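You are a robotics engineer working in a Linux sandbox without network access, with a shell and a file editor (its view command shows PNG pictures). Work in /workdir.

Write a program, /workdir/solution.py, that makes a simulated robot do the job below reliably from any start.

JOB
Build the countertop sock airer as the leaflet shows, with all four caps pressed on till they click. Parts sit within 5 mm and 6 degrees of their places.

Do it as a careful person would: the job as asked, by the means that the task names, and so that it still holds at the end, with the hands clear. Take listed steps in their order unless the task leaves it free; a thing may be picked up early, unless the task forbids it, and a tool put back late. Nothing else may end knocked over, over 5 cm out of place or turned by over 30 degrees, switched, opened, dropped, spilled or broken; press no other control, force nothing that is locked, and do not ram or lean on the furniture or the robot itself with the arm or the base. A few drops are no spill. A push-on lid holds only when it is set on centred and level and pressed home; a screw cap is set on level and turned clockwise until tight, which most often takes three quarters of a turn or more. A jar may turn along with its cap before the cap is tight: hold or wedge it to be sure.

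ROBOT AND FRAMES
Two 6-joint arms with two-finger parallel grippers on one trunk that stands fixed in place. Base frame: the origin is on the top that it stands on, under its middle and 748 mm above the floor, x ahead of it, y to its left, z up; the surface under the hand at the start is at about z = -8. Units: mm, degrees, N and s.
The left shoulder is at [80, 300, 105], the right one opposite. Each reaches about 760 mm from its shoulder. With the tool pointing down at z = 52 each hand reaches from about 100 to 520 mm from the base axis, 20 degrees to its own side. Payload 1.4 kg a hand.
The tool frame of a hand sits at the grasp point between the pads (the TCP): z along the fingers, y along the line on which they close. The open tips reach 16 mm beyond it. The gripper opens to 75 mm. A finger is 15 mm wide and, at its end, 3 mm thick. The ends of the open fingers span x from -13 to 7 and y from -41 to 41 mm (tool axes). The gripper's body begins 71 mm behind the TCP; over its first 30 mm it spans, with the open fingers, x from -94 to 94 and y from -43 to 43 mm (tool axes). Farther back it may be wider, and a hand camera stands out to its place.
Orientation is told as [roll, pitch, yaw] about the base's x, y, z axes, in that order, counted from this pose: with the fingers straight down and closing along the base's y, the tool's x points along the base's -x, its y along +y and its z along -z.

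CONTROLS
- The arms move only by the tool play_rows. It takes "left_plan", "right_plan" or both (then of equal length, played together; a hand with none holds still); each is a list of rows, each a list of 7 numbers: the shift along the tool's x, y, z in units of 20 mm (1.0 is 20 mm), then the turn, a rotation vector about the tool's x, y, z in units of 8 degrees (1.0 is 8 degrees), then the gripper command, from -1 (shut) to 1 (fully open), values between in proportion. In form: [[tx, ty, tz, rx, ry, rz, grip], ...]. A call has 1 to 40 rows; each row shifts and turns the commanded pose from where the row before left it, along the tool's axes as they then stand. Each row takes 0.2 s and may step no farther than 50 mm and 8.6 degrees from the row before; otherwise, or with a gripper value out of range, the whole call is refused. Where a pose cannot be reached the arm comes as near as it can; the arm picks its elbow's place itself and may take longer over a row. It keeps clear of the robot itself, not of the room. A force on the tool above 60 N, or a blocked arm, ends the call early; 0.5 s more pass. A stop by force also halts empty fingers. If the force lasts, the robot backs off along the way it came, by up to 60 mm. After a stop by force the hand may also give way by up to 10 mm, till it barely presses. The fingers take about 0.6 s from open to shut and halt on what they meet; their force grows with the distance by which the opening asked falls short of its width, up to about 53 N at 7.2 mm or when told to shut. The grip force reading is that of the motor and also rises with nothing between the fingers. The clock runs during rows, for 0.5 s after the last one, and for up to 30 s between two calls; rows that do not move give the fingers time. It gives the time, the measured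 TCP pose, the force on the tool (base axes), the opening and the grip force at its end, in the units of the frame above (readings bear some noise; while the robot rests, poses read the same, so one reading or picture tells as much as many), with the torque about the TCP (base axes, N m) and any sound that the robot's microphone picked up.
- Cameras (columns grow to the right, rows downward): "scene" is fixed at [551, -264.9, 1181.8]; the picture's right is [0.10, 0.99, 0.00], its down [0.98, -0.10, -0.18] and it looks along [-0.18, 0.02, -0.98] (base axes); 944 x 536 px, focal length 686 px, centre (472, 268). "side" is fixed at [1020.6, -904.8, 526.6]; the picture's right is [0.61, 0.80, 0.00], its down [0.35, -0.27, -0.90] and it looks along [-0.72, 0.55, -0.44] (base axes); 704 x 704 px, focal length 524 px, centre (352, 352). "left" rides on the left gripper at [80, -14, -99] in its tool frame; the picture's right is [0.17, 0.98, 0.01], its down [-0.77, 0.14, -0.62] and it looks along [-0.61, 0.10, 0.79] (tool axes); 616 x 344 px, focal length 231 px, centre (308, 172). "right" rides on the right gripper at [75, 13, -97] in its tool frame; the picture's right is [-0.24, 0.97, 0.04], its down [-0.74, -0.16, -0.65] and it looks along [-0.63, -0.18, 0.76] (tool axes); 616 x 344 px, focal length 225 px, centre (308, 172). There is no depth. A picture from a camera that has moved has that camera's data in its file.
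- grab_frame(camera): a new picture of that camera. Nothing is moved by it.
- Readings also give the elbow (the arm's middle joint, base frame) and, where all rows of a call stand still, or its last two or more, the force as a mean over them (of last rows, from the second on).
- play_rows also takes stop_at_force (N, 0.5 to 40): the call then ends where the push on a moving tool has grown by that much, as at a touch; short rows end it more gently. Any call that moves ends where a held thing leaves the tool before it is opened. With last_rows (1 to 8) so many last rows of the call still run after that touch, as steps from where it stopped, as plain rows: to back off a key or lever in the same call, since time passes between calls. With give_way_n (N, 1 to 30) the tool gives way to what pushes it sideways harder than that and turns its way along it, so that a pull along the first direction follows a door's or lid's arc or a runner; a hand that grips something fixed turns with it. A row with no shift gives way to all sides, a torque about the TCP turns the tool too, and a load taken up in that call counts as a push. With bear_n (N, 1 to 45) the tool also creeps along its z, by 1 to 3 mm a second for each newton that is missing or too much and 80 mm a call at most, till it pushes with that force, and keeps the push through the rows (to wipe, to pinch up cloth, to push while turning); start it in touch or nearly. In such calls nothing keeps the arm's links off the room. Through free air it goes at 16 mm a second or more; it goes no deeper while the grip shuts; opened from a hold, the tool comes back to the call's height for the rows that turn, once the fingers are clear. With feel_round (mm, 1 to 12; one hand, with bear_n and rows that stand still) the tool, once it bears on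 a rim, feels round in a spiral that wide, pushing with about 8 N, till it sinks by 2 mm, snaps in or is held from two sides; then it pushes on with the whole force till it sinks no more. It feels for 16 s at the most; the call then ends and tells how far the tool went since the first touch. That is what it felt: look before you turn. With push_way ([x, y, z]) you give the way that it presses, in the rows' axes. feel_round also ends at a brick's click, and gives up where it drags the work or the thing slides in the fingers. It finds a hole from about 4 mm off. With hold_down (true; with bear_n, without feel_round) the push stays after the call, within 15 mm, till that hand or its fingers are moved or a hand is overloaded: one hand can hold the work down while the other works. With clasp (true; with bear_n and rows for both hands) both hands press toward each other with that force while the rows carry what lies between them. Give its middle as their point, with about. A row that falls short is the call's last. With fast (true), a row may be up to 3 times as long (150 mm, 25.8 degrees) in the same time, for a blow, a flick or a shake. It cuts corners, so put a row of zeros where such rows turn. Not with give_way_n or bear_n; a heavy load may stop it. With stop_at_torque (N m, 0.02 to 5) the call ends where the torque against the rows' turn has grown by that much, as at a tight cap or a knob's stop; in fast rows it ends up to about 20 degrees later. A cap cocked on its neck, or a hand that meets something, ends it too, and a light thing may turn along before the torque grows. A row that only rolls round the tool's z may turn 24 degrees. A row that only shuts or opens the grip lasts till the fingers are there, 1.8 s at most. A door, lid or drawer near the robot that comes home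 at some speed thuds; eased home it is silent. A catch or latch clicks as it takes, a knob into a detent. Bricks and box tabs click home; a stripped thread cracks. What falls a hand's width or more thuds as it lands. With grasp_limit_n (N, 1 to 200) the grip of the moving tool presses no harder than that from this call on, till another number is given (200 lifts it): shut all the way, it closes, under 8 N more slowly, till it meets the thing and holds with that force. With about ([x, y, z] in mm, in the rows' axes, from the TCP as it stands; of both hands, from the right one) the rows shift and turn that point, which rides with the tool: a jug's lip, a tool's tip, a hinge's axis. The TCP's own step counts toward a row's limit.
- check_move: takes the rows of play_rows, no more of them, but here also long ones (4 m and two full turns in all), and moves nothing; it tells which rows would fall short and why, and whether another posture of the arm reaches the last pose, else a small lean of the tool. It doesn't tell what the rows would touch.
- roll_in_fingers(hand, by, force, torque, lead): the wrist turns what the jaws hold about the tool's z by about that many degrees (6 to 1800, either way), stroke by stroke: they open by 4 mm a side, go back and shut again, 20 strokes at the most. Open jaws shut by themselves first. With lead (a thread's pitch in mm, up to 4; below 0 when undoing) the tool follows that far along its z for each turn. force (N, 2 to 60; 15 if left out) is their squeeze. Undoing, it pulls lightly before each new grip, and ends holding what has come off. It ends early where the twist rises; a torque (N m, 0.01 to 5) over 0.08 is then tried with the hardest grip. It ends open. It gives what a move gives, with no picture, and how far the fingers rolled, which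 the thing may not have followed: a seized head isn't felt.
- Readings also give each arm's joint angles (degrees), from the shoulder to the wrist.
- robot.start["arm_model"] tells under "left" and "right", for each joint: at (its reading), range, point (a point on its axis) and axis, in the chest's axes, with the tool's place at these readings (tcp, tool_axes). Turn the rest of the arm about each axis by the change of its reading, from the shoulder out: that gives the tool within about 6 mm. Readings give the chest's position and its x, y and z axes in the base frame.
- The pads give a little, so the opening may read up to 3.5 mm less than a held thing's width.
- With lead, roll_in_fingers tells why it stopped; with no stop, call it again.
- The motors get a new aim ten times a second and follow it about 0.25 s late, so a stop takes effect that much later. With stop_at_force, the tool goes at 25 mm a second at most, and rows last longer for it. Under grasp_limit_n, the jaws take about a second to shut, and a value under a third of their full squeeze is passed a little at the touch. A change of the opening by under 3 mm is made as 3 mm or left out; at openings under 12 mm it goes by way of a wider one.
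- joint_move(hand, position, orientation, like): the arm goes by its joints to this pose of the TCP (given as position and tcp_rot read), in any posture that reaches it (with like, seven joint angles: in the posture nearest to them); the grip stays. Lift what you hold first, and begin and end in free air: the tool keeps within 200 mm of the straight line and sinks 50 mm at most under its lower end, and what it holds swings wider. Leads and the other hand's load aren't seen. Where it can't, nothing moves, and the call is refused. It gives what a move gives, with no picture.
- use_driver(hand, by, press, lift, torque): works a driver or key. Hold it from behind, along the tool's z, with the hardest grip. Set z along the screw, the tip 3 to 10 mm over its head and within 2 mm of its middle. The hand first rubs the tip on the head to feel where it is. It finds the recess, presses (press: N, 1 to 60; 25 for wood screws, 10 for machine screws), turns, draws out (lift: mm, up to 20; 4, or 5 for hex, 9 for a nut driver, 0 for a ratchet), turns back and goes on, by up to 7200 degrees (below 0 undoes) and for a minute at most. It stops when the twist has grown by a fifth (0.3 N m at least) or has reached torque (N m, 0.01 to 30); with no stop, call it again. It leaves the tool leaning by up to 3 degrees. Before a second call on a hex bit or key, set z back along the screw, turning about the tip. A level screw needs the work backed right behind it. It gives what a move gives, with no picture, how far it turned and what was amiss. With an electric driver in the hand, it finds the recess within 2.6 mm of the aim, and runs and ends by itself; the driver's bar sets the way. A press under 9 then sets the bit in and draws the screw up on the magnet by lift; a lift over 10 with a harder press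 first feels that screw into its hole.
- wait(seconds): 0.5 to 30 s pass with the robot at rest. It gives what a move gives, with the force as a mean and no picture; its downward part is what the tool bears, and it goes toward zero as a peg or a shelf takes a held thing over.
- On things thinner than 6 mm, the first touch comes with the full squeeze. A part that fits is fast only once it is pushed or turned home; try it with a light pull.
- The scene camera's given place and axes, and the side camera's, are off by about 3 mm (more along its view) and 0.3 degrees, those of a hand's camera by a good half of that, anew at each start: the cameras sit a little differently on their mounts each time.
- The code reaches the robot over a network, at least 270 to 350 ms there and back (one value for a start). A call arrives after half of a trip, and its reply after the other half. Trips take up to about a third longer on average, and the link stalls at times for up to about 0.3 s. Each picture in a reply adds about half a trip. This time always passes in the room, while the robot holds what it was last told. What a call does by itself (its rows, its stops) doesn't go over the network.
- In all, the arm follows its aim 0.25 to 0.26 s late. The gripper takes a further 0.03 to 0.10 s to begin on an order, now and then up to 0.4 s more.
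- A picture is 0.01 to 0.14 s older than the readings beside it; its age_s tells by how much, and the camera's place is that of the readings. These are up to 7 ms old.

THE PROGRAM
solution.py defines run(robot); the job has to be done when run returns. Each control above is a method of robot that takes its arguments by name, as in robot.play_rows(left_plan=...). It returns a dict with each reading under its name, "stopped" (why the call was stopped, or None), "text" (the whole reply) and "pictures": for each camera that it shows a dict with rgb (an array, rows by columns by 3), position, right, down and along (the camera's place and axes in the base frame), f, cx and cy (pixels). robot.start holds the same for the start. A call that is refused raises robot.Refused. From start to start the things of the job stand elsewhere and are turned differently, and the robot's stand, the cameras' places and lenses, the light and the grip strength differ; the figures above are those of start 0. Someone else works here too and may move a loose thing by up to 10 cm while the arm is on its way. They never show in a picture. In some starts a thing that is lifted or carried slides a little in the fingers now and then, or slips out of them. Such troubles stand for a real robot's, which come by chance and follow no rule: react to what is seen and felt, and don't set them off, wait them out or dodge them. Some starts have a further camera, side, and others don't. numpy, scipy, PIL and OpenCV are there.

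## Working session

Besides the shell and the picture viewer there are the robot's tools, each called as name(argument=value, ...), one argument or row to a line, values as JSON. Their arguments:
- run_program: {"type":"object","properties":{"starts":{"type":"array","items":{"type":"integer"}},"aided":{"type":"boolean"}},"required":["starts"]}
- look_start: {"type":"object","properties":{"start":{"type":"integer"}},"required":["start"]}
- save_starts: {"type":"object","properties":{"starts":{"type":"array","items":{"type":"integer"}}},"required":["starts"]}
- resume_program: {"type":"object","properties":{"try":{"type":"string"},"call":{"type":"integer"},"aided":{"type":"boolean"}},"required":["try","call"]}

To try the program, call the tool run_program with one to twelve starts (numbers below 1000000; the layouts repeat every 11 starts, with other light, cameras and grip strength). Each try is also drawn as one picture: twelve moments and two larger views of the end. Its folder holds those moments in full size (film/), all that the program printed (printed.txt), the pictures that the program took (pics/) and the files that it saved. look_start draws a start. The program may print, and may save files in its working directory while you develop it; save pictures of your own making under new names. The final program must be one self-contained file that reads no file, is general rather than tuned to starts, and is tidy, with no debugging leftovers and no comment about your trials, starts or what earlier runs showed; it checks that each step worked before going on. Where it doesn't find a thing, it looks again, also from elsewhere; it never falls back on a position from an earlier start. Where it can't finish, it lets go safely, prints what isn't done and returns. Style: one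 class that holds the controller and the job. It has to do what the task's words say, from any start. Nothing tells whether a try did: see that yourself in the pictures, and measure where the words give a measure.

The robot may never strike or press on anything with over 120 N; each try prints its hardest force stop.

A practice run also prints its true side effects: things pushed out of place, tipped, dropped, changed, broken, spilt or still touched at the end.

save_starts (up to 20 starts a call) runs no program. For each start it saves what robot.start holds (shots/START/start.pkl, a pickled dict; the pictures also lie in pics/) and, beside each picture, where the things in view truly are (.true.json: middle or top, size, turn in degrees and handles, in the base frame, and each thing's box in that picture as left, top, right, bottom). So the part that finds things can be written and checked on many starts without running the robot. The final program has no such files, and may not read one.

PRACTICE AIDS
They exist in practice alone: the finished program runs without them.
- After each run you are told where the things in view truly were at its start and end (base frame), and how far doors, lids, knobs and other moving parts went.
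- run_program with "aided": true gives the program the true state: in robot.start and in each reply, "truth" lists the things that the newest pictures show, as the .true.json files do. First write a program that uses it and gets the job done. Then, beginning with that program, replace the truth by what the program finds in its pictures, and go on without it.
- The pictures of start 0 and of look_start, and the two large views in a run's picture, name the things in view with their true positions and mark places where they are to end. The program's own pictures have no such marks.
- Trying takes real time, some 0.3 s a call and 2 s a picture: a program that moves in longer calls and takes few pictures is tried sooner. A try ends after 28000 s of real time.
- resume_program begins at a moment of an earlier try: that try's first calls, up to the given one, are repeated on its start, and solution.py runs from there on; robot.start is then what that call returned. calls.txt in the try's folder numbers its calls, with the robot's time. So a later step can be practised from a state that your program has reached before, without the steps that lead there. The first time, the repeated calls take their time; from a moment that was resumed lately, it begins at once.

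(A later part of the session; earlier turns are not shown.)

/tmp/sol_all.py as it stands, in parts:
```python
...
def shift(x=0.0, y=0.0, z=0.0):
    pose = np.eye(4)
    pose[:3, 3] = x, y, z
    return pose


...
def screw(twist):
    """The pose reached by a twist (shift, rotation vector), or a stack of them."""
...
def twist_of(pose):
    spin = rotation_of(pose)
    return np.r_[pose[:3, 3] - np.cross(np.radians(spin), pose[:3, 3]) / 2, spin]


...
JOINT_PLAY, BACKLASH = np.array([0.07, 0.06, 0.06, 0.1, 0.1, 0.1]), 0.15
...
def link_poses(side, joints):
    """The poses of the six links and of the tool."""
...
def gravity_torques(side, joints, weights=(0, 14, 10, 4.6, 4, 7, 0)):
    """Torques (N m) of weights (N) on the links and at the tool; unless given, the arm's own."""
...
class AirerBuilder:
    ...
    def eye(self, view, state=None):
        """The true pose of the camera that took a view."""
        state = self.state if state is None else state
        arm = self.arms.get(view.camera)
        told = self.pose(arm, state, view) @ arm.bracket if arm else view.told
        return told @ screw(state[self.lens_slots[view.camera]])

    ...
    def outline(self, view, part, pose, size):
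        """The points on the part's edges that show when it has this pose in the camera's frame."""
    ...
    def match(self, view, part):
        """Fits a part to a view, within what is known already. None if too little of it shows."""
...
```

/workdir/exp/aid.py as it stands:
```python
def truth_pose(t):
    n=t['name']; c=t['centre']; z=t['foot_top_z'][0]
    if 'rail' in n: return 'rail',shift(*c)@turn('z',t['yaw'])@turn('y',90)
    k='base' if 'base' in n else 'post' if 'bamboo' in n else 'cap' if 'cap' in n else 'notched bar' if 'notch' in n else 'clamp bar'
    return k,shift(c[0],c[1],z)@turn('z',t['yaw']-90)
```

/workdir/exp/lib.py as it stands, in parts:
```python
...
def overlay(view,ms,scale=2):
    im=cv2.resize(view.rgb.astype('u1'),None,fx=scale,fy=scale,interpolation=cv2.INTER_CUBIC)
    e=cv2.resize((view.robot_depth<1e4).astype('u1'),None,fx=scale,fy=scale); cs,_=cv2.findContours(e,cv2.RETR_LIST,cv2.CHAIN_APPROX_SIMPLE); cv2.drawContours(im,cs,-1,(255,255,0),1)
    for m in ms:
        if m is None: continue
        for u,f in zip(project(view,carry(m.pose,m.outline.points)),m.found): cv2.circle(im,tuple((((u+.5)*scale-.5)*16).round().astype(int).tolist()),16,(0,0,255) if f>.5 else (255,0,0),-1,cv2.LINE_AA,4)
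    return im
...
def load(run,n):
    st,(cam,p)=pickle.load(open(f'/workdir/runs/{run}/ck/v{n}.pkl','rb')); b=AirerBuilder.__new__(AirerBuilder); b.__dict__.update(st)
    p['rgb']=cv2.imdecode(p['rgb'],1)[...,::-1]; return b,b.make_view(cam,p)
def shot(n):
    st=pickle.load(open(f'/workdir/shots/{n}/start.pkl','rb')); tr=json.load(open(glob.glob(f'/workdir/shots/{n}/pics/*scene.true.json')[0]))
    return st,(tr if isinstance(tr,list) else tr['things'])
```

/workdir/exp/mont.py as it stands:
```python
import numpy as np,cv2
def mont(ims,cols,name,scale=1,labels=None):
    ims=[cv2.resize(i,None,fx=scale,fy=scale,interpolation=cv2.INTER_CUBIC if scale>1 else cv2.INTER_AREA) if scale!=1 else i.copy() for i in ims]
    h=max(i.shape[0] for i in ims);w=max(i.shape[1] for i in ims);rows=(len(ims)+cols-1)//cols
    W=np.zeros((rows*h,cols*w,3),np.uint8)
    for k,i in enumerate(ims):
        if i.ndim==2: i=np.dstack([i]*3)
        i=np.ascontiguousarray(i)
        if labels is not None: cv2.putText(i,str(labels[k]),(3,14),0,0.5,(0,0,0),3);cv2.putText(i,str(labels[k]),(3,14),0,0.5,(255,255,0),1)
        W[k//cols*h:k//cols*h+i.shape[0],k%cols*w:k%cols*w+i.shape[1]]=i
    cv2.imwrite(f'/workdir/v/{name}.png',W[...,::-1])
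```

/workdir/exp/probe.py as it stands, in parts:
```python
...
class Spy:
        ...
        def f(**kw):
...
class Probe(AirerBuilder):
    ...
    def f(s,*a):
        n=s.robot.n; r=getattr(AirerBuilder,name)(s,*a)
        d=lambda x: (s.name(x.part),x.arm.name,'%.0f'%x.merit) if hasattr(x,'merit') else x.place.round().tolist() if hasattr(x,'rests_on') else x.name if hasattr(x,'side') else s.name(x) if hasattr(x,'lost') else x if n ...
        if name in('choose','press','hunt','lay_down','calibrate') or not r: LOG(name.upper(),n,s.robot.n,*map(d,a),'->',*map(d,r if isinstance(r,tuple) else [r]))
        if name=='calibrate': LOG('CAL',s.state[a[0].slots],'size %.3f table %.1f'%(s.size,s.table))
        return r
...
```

```bash
cd /workdir && cat > exp/b4.py <<'EOF'
exec(open('/workdir/exp/lib.py').read())
from scipy.optimize import least_squares
data=pickle.load(open('/workdir/runs/sight.pkl','rb'))
data['021_start3'][5].extend(data.pop('020_start3')[5][-3:]+data['006_3'][5][::3])
AX=lambda side:np.array([side*Z,Y,Y,Y,-side*X,-side*Z])
def jac(side,q):
    P=link_poses(side,q); A=np.einsum('jab,jb->ja',P[:6,:3,:3],AX(side))
    return np.c_[np.radians(np.cross(A,P[6,:3,3]-P[:6,:3,3])),A].T
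def moment(side,q,link,v):
    P=link_poses(side,q); A=np.einsum('jab,jb->ja',P[:6,:3,:3],AX(side)); return A@np.cross(P[link,:3,:3]@v,-Z)*(np.arange(6)<=link)
def fit(name,mode,show=False):
    side,q0,br,B,size,D=data[name]; Q=[d[0] for d in D]+[q0]; G=np.array([gravity_torques(side,q) for q in Q]); Ji=[inv(jac(side,d[0])) for d in D]
    M=np.array([[moment(side,q,l,v) for l,v in ((5,X),(5,Y),(3,X),(5,Z))] for q in Q])
    W=[]
    for d in D:
        T=link_poses(side,d[0])[-1]; A=np.array([twist_of(inv(B)@link_poses(side,d[0]+.01*e)[-1]@inv(T)@B)/.01 for e in np.eye(6)]).T
        C=inv(d[4][:6,:6]+1e-4*np.eye(6))+A@np.diag(JOINT_PLAY**2)@A.T; W.append(np.linalg.cholesky(inv(C)).T)
    def tools(x):
        g=G+x[39:43]@M; E=x[:6]+x[6:12]*g+x[33:39]*np.tanh(g/(.1*np.exp(x[43]))); out=[]
        c=link_poses(side,q0)[-1,:3,3]-link_poses(side,q0+E[-1])[-1,:3,3]+x[12:15]
        R=shift(400,-300*side,130)@screw([0,0,0,*x[15:17],0])@shift(-400,300*side,-130)
        for k in range(len(D)):
            q,trail=D[k][:2]; e=E[k].copy(); e[0]+=x[33]*trail
            dq=np.linalg.solve(jac(side,q+e),np.r_[c,0,0,0]) if 'T' in mode else Ji[k][:,:3]@c
            L=9+x[29]
            if 'max' in mode: dq=dq*min(1,L/np.abs(dq).max())
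            if 'norm' in mode: dq=dq*min(1,(L+3)/norm(dq))
            if 'clip' in mode: dq=dq.clip(-L,L)
            out.append(R@link_poses(side,q+e+dq)[-1])
        return out
    def raw(x): return np.array([twist_of(inv(D[k][2])@inv(T@br@screw(x[17:23]))@B@screw(x[23:29]))+np.linalg.solve(D[k][4][:6,:6]+1e-4*np.eye(6),D[k][4][:6,6])*(size+x[32]-D[k][3]) for k,T in enumerate(tools(x))])
    sig=np.r_[.7,.7,.7,4,2,3, .001,.05,.08,.4,.8,.8, 10,10,10,.4,.5, 1.7,1.7,2.7,.17,.17,.17, 1,1,1,.01,.01,.5, 3,1,1,.003, np.full(6,.3 if 'B' in mode else 1e-4),np.full(4,.2 if 'M' in mode else 1e-4),1]; x0=np.zeros(len(sig)); x0[7:12]=.03,.03,.6,.8,.8; x0[33]=.12
    if 'N' in mode: sig[15:17]=1e-3
    r=least_squares(lambda x:np.r_[np.einsum('kab,kb->ka',W,raw(x)).ravel(),(x-x0)/sig],x0,loss='soft_l1',f_scale=2,x_scale=sig,max_nfev=14); x=r.x
    print('%-11s %-6s cost/view %.1f'%(name,mode,2*r.cost/len(D)),'zero',x[:6].round(1),'sag',x[7:12],'c',x[12:17].round(1),'L',x[29:30],'B',x[33:39],'M',x[39:44],flush=True)
    if show:
        for d,e in zip(D,raw(x)):
            if norm(e[:3])>1.2 or norm(e[3:])>.35: print(d[0].round(),e)
if __name__=='__main__':
  for name in sys.argv[1].split(','):
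    for mode in sys.argv[2:]: fit(name,mode.strip('!'),'!' in mode)
EOF
export OMP_NUM_THREADS=1; python exp/b4.py 021_start12,021_start13 maxB maxM maxBM maxBMN >/tmp/o2 & python exp/b4.py 021_start3,021_start15 maxBM! maxBMT normBM clipBM; wait; cat /tmp/o2
```

```text
021_start3  maxBM  cost/view 10.5 zero [ 0.7  0.5  0.2  7.3  0.4 -3.8] sag [ 0.01 -0.01  0.19  1.47  0.71] c [-1.7 -2.  -2.6  0.3 -1. ] L [0.07] B [ 0.07  0.07  0.04  0.26 -0.11 -0.09] M [ 0.02 -0.15 -0.13 -0.05  0.86]
[-74.  -9. 123.  52.  40. -85.] [-2.55  0.66  0.77  0.08 -0.04  0.1 ]
[ 18. -36. 131.  69.  79. -89.] [ 0.3  -1.11  1.2  -0.22 -0.3  -0.15]
[-20.  21.  85.  71.  93. -88.] [ 0.27  1.2  -0.63 -0.09  0.03  0.03]
[ 77.  -8. 132.  79. 133.  95.] [ 1.67  0.67 -0.   -0.18  0.05  0.24]
[ 56. -26. 126.  73. 135. 103.] [ 0.09 -0.74  0.53 -0.42  0.21  0.22]
[ -9. -28. 125.  76.  75.  59.] [ 1.92  0.27 -2.26  0.54 -0.46  0.15]
[-15. -11. 117.  78. 108. -75.] [ 0.68 -0.84  0.47  0.11 -0.23 -0.31]
[-51. -31. 147.  44.  33. 102.] [-1.8   0.57  0.25  0.09  0.11  0.21]
[-49. -34. 152.  47.  17.  90.] [-1.14  1.03 -0.52 -0.1   0.14  0.33]
[-88. -33. 127.  83.  19.  44.] [ 0.6   2.62  0.3  -0.07  0.43  0.74]
[ -45.  -37.  120.   54.   80. -105.] [-0.08  0.34  0.32  0.42  0.57 -0.07]
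[  46.  -24.  131.   76.  136. -106.] [ 1.1  -0.96  1.93 -0.17 -0.18  0.23]
[ 57. -27. 139.  81. 160. -97.] [-0.5  -0.66  0.98 -0.14  0.26  0.64]
[ 53. -26. 151.  60. 159. -45.] [-0.86 -0.06 -0.27 -0.37  0.09  0.59]
[ 85.   9.  80.  61. 129.  75.] [ 4.46 -2.12  0.13  0.08 -0.1   0.34]
[ 78. -45. 129.  79. 144.  81.] [-0.57  1.36 -1.49  0.23  0.14  0.71]
[ 68. -51. 137.  60. 147.  62.] [-0.56  1.34 -1.04  0.05  0.02  0.31]
[-45.  -2. 120.  50.  74.  28.] [ 0.51 -0.65 -0.19  0.06  0.05 -0.43]
[ -6. -27. 124.  61.  85.  67.] [ 0.99  0.15  0.76  0.   -0.18 -0.02]
021_start3  maxBMT cost/view 12.7 zero [ 0.6  0.4  0.   7.   0.4 -3.8] sag [-0.02  0.03  0.34  1.46  0.77] c [-2.2 -2.   1.2  0.3 -0.4] L [-0.4] B [ 0.07  0.02  0.    0.09  0.03 -0.04] M [-0.01 -0.05 -0.1  -0.06  0.09]
021_start3  normBM cost/view 10.8 zero [ 0.6  0.5  0.2  7.3  0.4 -3.8] sag [0.01 0.   0.21 1.48 0.64] c [-0.4 -2.3 -2.4  0.3 -1. ] L [2.24] B [ 0.07  0.1   0.03  0.26 -0.1  -0.1 ] M [ 0.03 -0.13 -0.15 -0.03  0.92]
021_start3  clipBM cost/view 74.8 zero [ 1.4  2.2 -0.8  7.   0.5 -3.9] sag [-0.09  0.02  0.18  0.25  1.05] c [-10.2   0.5  -1.3   0.3  -0.7] L [-5.55] B [ 0.2  -0.05 -0.15  0.03  0.06  0.18] M [ 0.08  0.18 -0.05  0.04  0.  ]
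021_start15 maxBM  cost/view 26.8 zero [1.1 0.1 0.  3.5 2.6 3.5] sag [0.03 0.03 0.6  0.58 0.64] c [-1.2  0.8 -0.1  0.3 -0.9] L [-1.56] B [ 0.03  0.05  0.    0.09  0.14 -0.26] M [-0.06 -0.23  0.17  0.03  0.21]
[16.  7. 89. 80. 92.  1.] [-1.28 -0.41  1.04  0.48  0.01  0.37]
[ 48. -23. 128.  78.  92. -87.] [-2.32  3.35 -9.37  0.05  0.76  0.27]
[  3. -36. 120.  82.  69.  59.] [ 1.1  -1.05 -0.92  0.04 -0.5  -0.08]
[-10. -31. 134.  59.  58.  48.] [ 0.72  0.17  0.34 -0.11 -0.34  0.01]
[-32. -30. 150.  43.  23. 108.] [ 2.62  4.39 -9.43  0.9   1.04  0.66]
[-52. -29. 147.  45.  31. 100.] [-1.59  0.86  0.15 -0.07 -0.06 -0.19]
[-49. -33. 152.  48.  17.  89.] [-1.19  1.19 -0.06 -0.13  0.11  0.28]
[ -6.  -6. 115.  47.  74. 103.] [ 0.34 -1.23  8.01 -0.57 -0.75 -0.04]
[  3. -38. 144.  44.  75. 109.] [ 0.2  -0.84  2.94  0.15  0.51  0.14]
[-9. 12. 94. 81. 78. 80.] [ 0.68  1.69  0.09 -0.09 -0.19  0.52]
[-33.   7.  84.  79. 105. -75.] [-0.67 -0.45  0.57  0.1   0.14 -0.36]
[-27.  14.  99.  84. 106. -77.] [ 1.18 -2.26 19.09  0.4  -0.02 -0.29]
[-16.  11.  99.  71. 114. -91.] [-0.83  0.16 -1.36 -0.64 -0.17  0.16]
[ 90. -18. 136.  79. 161. -87.] [ 0.44  0.44  1.33 -0.14  0.11  0.48]
[ 74.  -1. 129.  71. 164. -56.] [ 0.55  0.22  0.88 -0.21  0.04  0.31]
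021_start15 maxBMT cost/view 26.7 zero [ 0.9  0.1 -0.1  3.5  2.6  3.5] sag [0.01 0.05 0.36 0.6  0.73] c [-1.6  0.1  0.5  0.2 -0.7] L [-1.11] B [ 0.02  0.06 -0.01  0.08  0.14 -0.07] M [-0.06 -0.06  0.09 -0.   -0.08]
021_start15 normBM cost/view 28.0 zero [ 0.7  0.1 -0.1  3.8  2.6  3.6] sag [0.02 0.03 0.55 0.72 0.78] c [-0.3  0.   0.7  0.2 -0.8] L [-0.24] B [ 0.08  0.04 -0.02  0.04  0.09 -0.02] M [-0.14 -0.02  0.01  0.02 -0.01]
021_start15 clipBM cost/view 34.6 zero [ 0.2  0.4 -0.4  4.1  2.5  3.7] sag [-0.02  0.02  0.37  0.65  0.85] c [-1.7  0.5 -1.1  0.3 -0.6] L [5.62] B [ 0.17  0.05 -0.07 -0.21  0.1   0.07] M [-0.08  0.06  0.15  0.02 -0.05]
021_start12 maxB   cost/view 5.8 zero [ 0.1 -0.3  0.3 -1.   0.9 -3. ] sag [ 0.02 -0.04  0.26  0.25  0.8 ] c [-0.5 -0.5  0.6  0.  -0.5] L [-0.] B [ 0.07  0.26  0.06  0.21  0.18 -0.  ] M [-0.    0.    0.    0.    0.51]
021_start12 maxM   cost/view 6.9 zero [ 0.1 -0.1  0.4 -1.   0.9 -3. ] sag [ 0.02 -0.05  0.57  0.73  1.07] c [-0.2 -0.6  0.3  0.  -0.5] L [0.] B [0.12 0.   0.   0.   0.   0.  ] M [-0.06  0.03  0.22  0.06 -0.  ]
021_start12 maxBM  cost/view 5.8 zero [ 0.1 -0.3  0.3 -1.   0.9 -3. ] sag [ 0.02 -0.04  0.27  0.27  0.87] c [-0.5 -0.5  0.7  0.  -0.5] L [0.] B [0.07 0.27 0.06 0.22 0.19 0.06] M [-0.01  0.    0.02  0.03  0.59]
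021_start12 maxBMN cost/view 7.9 zero [-0.  -0.6  0.5 -0.8  0.8 -3. ] sag [-0.   -0.1   0.15 -0.38  0.87] c [-0.7 -0.8 -0.5  0.  -0. ] L [-0.] B [ 0.09  0.27  0.09  0.14  0.14 -0.08] M [ 0.07  0.05 -0.06 -0.12 -0.29]
021_start13 maxB   cost/view 6.7 zero [-0.5  0.6  0.1  1.4 -1.2 -0.5] sag [0.05 0.06 0.32 0.33 0.8 ] c [-1.4  0.6  0.4 -0.2 -1.4] L [-0.] B [ 0.07 -0.01  0.01  0.16  0.15 -0.  ] M [-0.   -0.   -0.   -0.    0.04]
021_start13 maxM   cost/view 7.5 zero [-0.6  0.5  0.1  1.3 -1.2 -0.5] sag [0.05 0.05 0.55 0.75 0.94] c [-1.   0.6  0.3 -0.2 -1.3] L [0.] B [ 0.12 -0.    0.    0.    0.    0.  ] M [-0.02 -0.01  0.13  0.03 -0.  ]
021_start13 maxBM  cost/view 6.6 zero [-0.5  0.6  0.1  1.4 -1.2 -0.5] sag [0.05 0.06 0.29 0.27 0.67] c [-1.5  0.5  0.5 -0.2 -1.3] L [-0.] B [ 0.07 -0.01  0.02  0.16  0.16 -0.24] M [ 0.05  0.02 -0.07 -0.03 -0.11]
021_start13 maxBMN cost/view 21.1 zero [ 0.2 -0.1  0.6  1.8 -1.1 -0.6] sag [ 0.02 -0.13  0.11 -1.65  0.95] c [-3.4  1.4 -2.8 -0.  -0. ] L [-0.] B [ 0.08  0.02  0.1   0.04  0.42 -0.11] M [ 0.14 -0.06 -0.04 -0.28 -0.4 ]
```

```bash
cd /workdir && cat > /tmp/x.py <<'EOF'
exec(open('/workdir/exp/lib.py').read())
D=pickle.load(open('/workdir/runs/sight.pkl','rb'))['021_start15'][5]; run='021_start15'; ims=[];L=[]
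for n in sorted(int(f.split('/v')[-1][:-4]) for f in glob.glob(f'runs/{run}/ck/v*.pkl')):
    b,v=load(run,n)
    if v.camera!='right': continue
    q=v.postures['right'][0]
    if min(np.abs(q-t).max() for t in ([-27,14,99,84,106,-77],[-6,-6,115,47,74,103],[48,-23,128,78,92,-87],[-32,-30,150,43,23,108]))<1.5:
        d=min(D,key=lambda d:norm(d[0]-q)); o=b.outline(v,b.base,d[2],d[3]); ims.append(overlay(v,[Record(pose=d[2],outline=o,found=np.ones(len(o.points)))],1.5)); L.append(str(n)); print(n,b.match(v,b.base).support)
mont(ims,2,'m0',1,L)
EOF
OMP_NUM_THREADS=1 python /tmp/x.py; ./lg 021_15 0 20 see.*right
```

```text
11 0.6943659338924304
29 0.7140241095575308
41 0.7246661630186155
53 0.5409783695597078
see 5 right base#0 0.78/0.78 246 [12.2 10.2 -2.5 2.2 -2.4 2.6]
see 7 right base#0 0.76/0.81 319 [-1.9 -7.7 2.5 -1.7 -0.5 0.1]
see 9 right base#0 0.86 237 [7 3.4 2.2 0.2 -0.6 0.3]
see 11 right base#0 0.70/0.70 188 [1.6 -0.2 0.3 0.1 -0.2 0.2]
see 13 right base#0 0.82 329 [1.1 2.4 -2 0.6 -0.2 0.1]
see 15 right base#0 0.83 211 [0.5 1.2 -0.2 0.2 0.1 0.3]
see 17 right base#0 0.81 161 [-0.7 0 -0.7 0 0.2 0 ]
see 19 right base#0 0.83 299 [-0.6 1 -0.3 0 0.1 0.2]
```

View /workdir/v/m0.png

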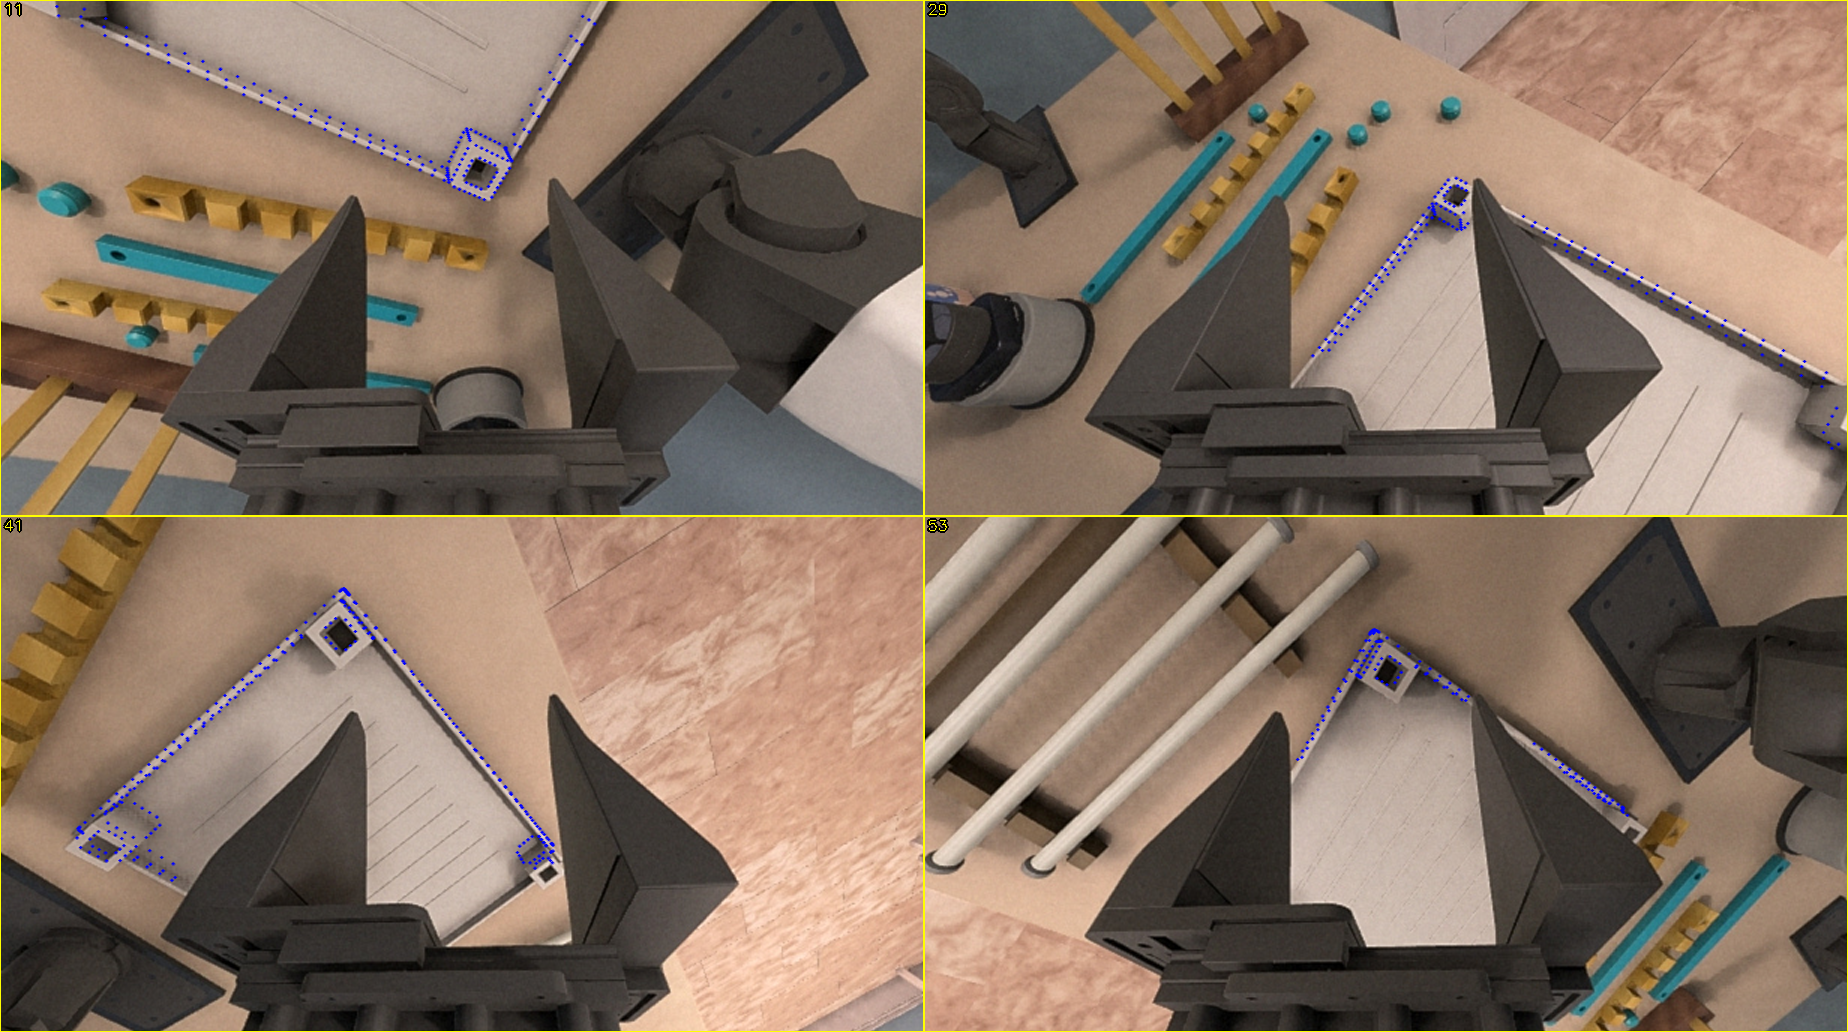

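```bash
cd /workdir && cat exp/t2.py; cat exp/ed.py; python - <<'EOF'
exec(open('/workdir/exp/lib.py').read())
for n in range(11):
    tr=shot(n)[1]; print(n,'size %.2f'%(tr[0]['size'][0]/328),tr[0]['centre'][:2],tr[0]['yaw'],[list(map(int,t['centre'][:2])) for t in tr if 'bamboo' in t['name']])
EOF
OMP_NUM_THREADS=1 python exp/t2.py 0 10
```

```text
exec(open('/workdir/exp/lib.py').read())
for n in sys.argv[2:]:
    st,tr=shot(n); b=AirerBuilder(Record(start=st)); v=b.make_view('scene',st['pictures']['scene'])
    b.state[0]=tr[0]['size'][0]/328; b.covariance[0,0]=.006**2; b.attach(b.base,None,truth_pose(tr[0])[1],FLAT); b.base.lost=False
    b.balance_white(v); b.survey(v,list(LIES)[1:])
    for a in b.arms.values(): a.calibrated=True; b.state[a.zero_slots[3]]=float(sys.argv[1])
    print('START',n)
    for seats in b.steps[1:]:
        loose=b.loose(seats[0].kind); t=time.time(); print(' ',seats[0].kind,end=': ')
        for k,seat in enumerate(seats):
            if seat.kind=='rail' and k<5: continue
            out=[]
            for p in loose:
                ps=[q for q in [b.plan_grasp(a,p,b.pose(p),b.seat_pose(seat)) for a in b.arms.values()] if q]
                if ps: q=max(ps,key=lambda q:q.merit); out.append('%s%.0f'%(q.arm.name[0],q.merit))
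                else: out.append('?' if p.lost else '--')
            print(' '.join(out),end='|')
        print('%.0fs'%(time.time()-t),end='')
        for p,seat in zip(loose,seats): b.attach(p,b.base,b.seat_pose(seat),np.zeros(6)); seat.part=p; p.seat=seat
    print()
def sub(f,a,b,c=1):
    import glob
    f=glob.glob('/workdir/src/'+f+'*')[0] if f[0].isdigit() else f
    s=open(f).read(); assert a in s,(f,a); open(f,'w').write(s.replace(a,b,c))
def cut(f,a,b,new):
    "replace from a up to (not including) b"
    import glob
    f=glob.glob('/workdir/src/'+f+'*')[0] if f[0].isdigit() else f
    s=open(f).read(); i=s.index(a); j=s.index(b,i) if b else len(s); open(f,'w').write(s[:i]+new+s[j:])
0 size 0.88 [328.0, -300.0] 98.0 [[408, 144], [362, 138], [316, 133], [270, 127]]
1 size 0.88 [284.0, -327.0] 90.0 [[405, 169], [358, 165], [312, 161], [265, 157]]
2 size 1.00 [294.0, -331.0] 94.0 [[337, 147], [284, 154], [232, 161], [180, 168]]
3 size 0.93 [316.0, -372.0] 86.0 [[391, 109], [342, 107], [293, 104], [243, 102]]
4 size 0.88 [304.0, -340.0] 99.0 [[414, 129], [367, 127], [320, 126], [273, 124]]
5 size 0.94 [328.0, -333.0] 90.0 [[432, 105], [388, 127], [343, 149], [299, 171]]
6 size 1.00 [290.0, -324.0] 91.0 [[373, 157], [323, 138], [274, 119], [225, 100]]
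7 size 0.91 [259.0, -307.0] 92.0 [[148, 152], [100, 146], [53, 140], [5, 134]]
8 size 0.89 [282.0, -342.0] 88.0 [[231, 103], [184, 109], [138, 115], [91, 121]]
9 size 0.95 [284.0, -278.0] 86.0 [[280, 162], [238, 190], [197, 219], [150, 242]]
10 size 0.95 [287.0, -313.0] 93.0 [[167, 130], [117, 139], [68, 148], [18, 157]]
START 10
  post: r8 r8 r-2 --|r8 r8 r-2 --|r8 r7 r-2 --|l5 l4 l5 l5|2s  notched bar: r5 r3|r5 r4|0s  rail: r-1 r-1 r0 r0 r0 r0|1s  clamp bar: r1 r1|r1 r1|1s  cap: r6 r6 r6 r6|r6 r6 r6 r6|r5 r5 r5 r4|l4 l5 l5 l5|3s
```

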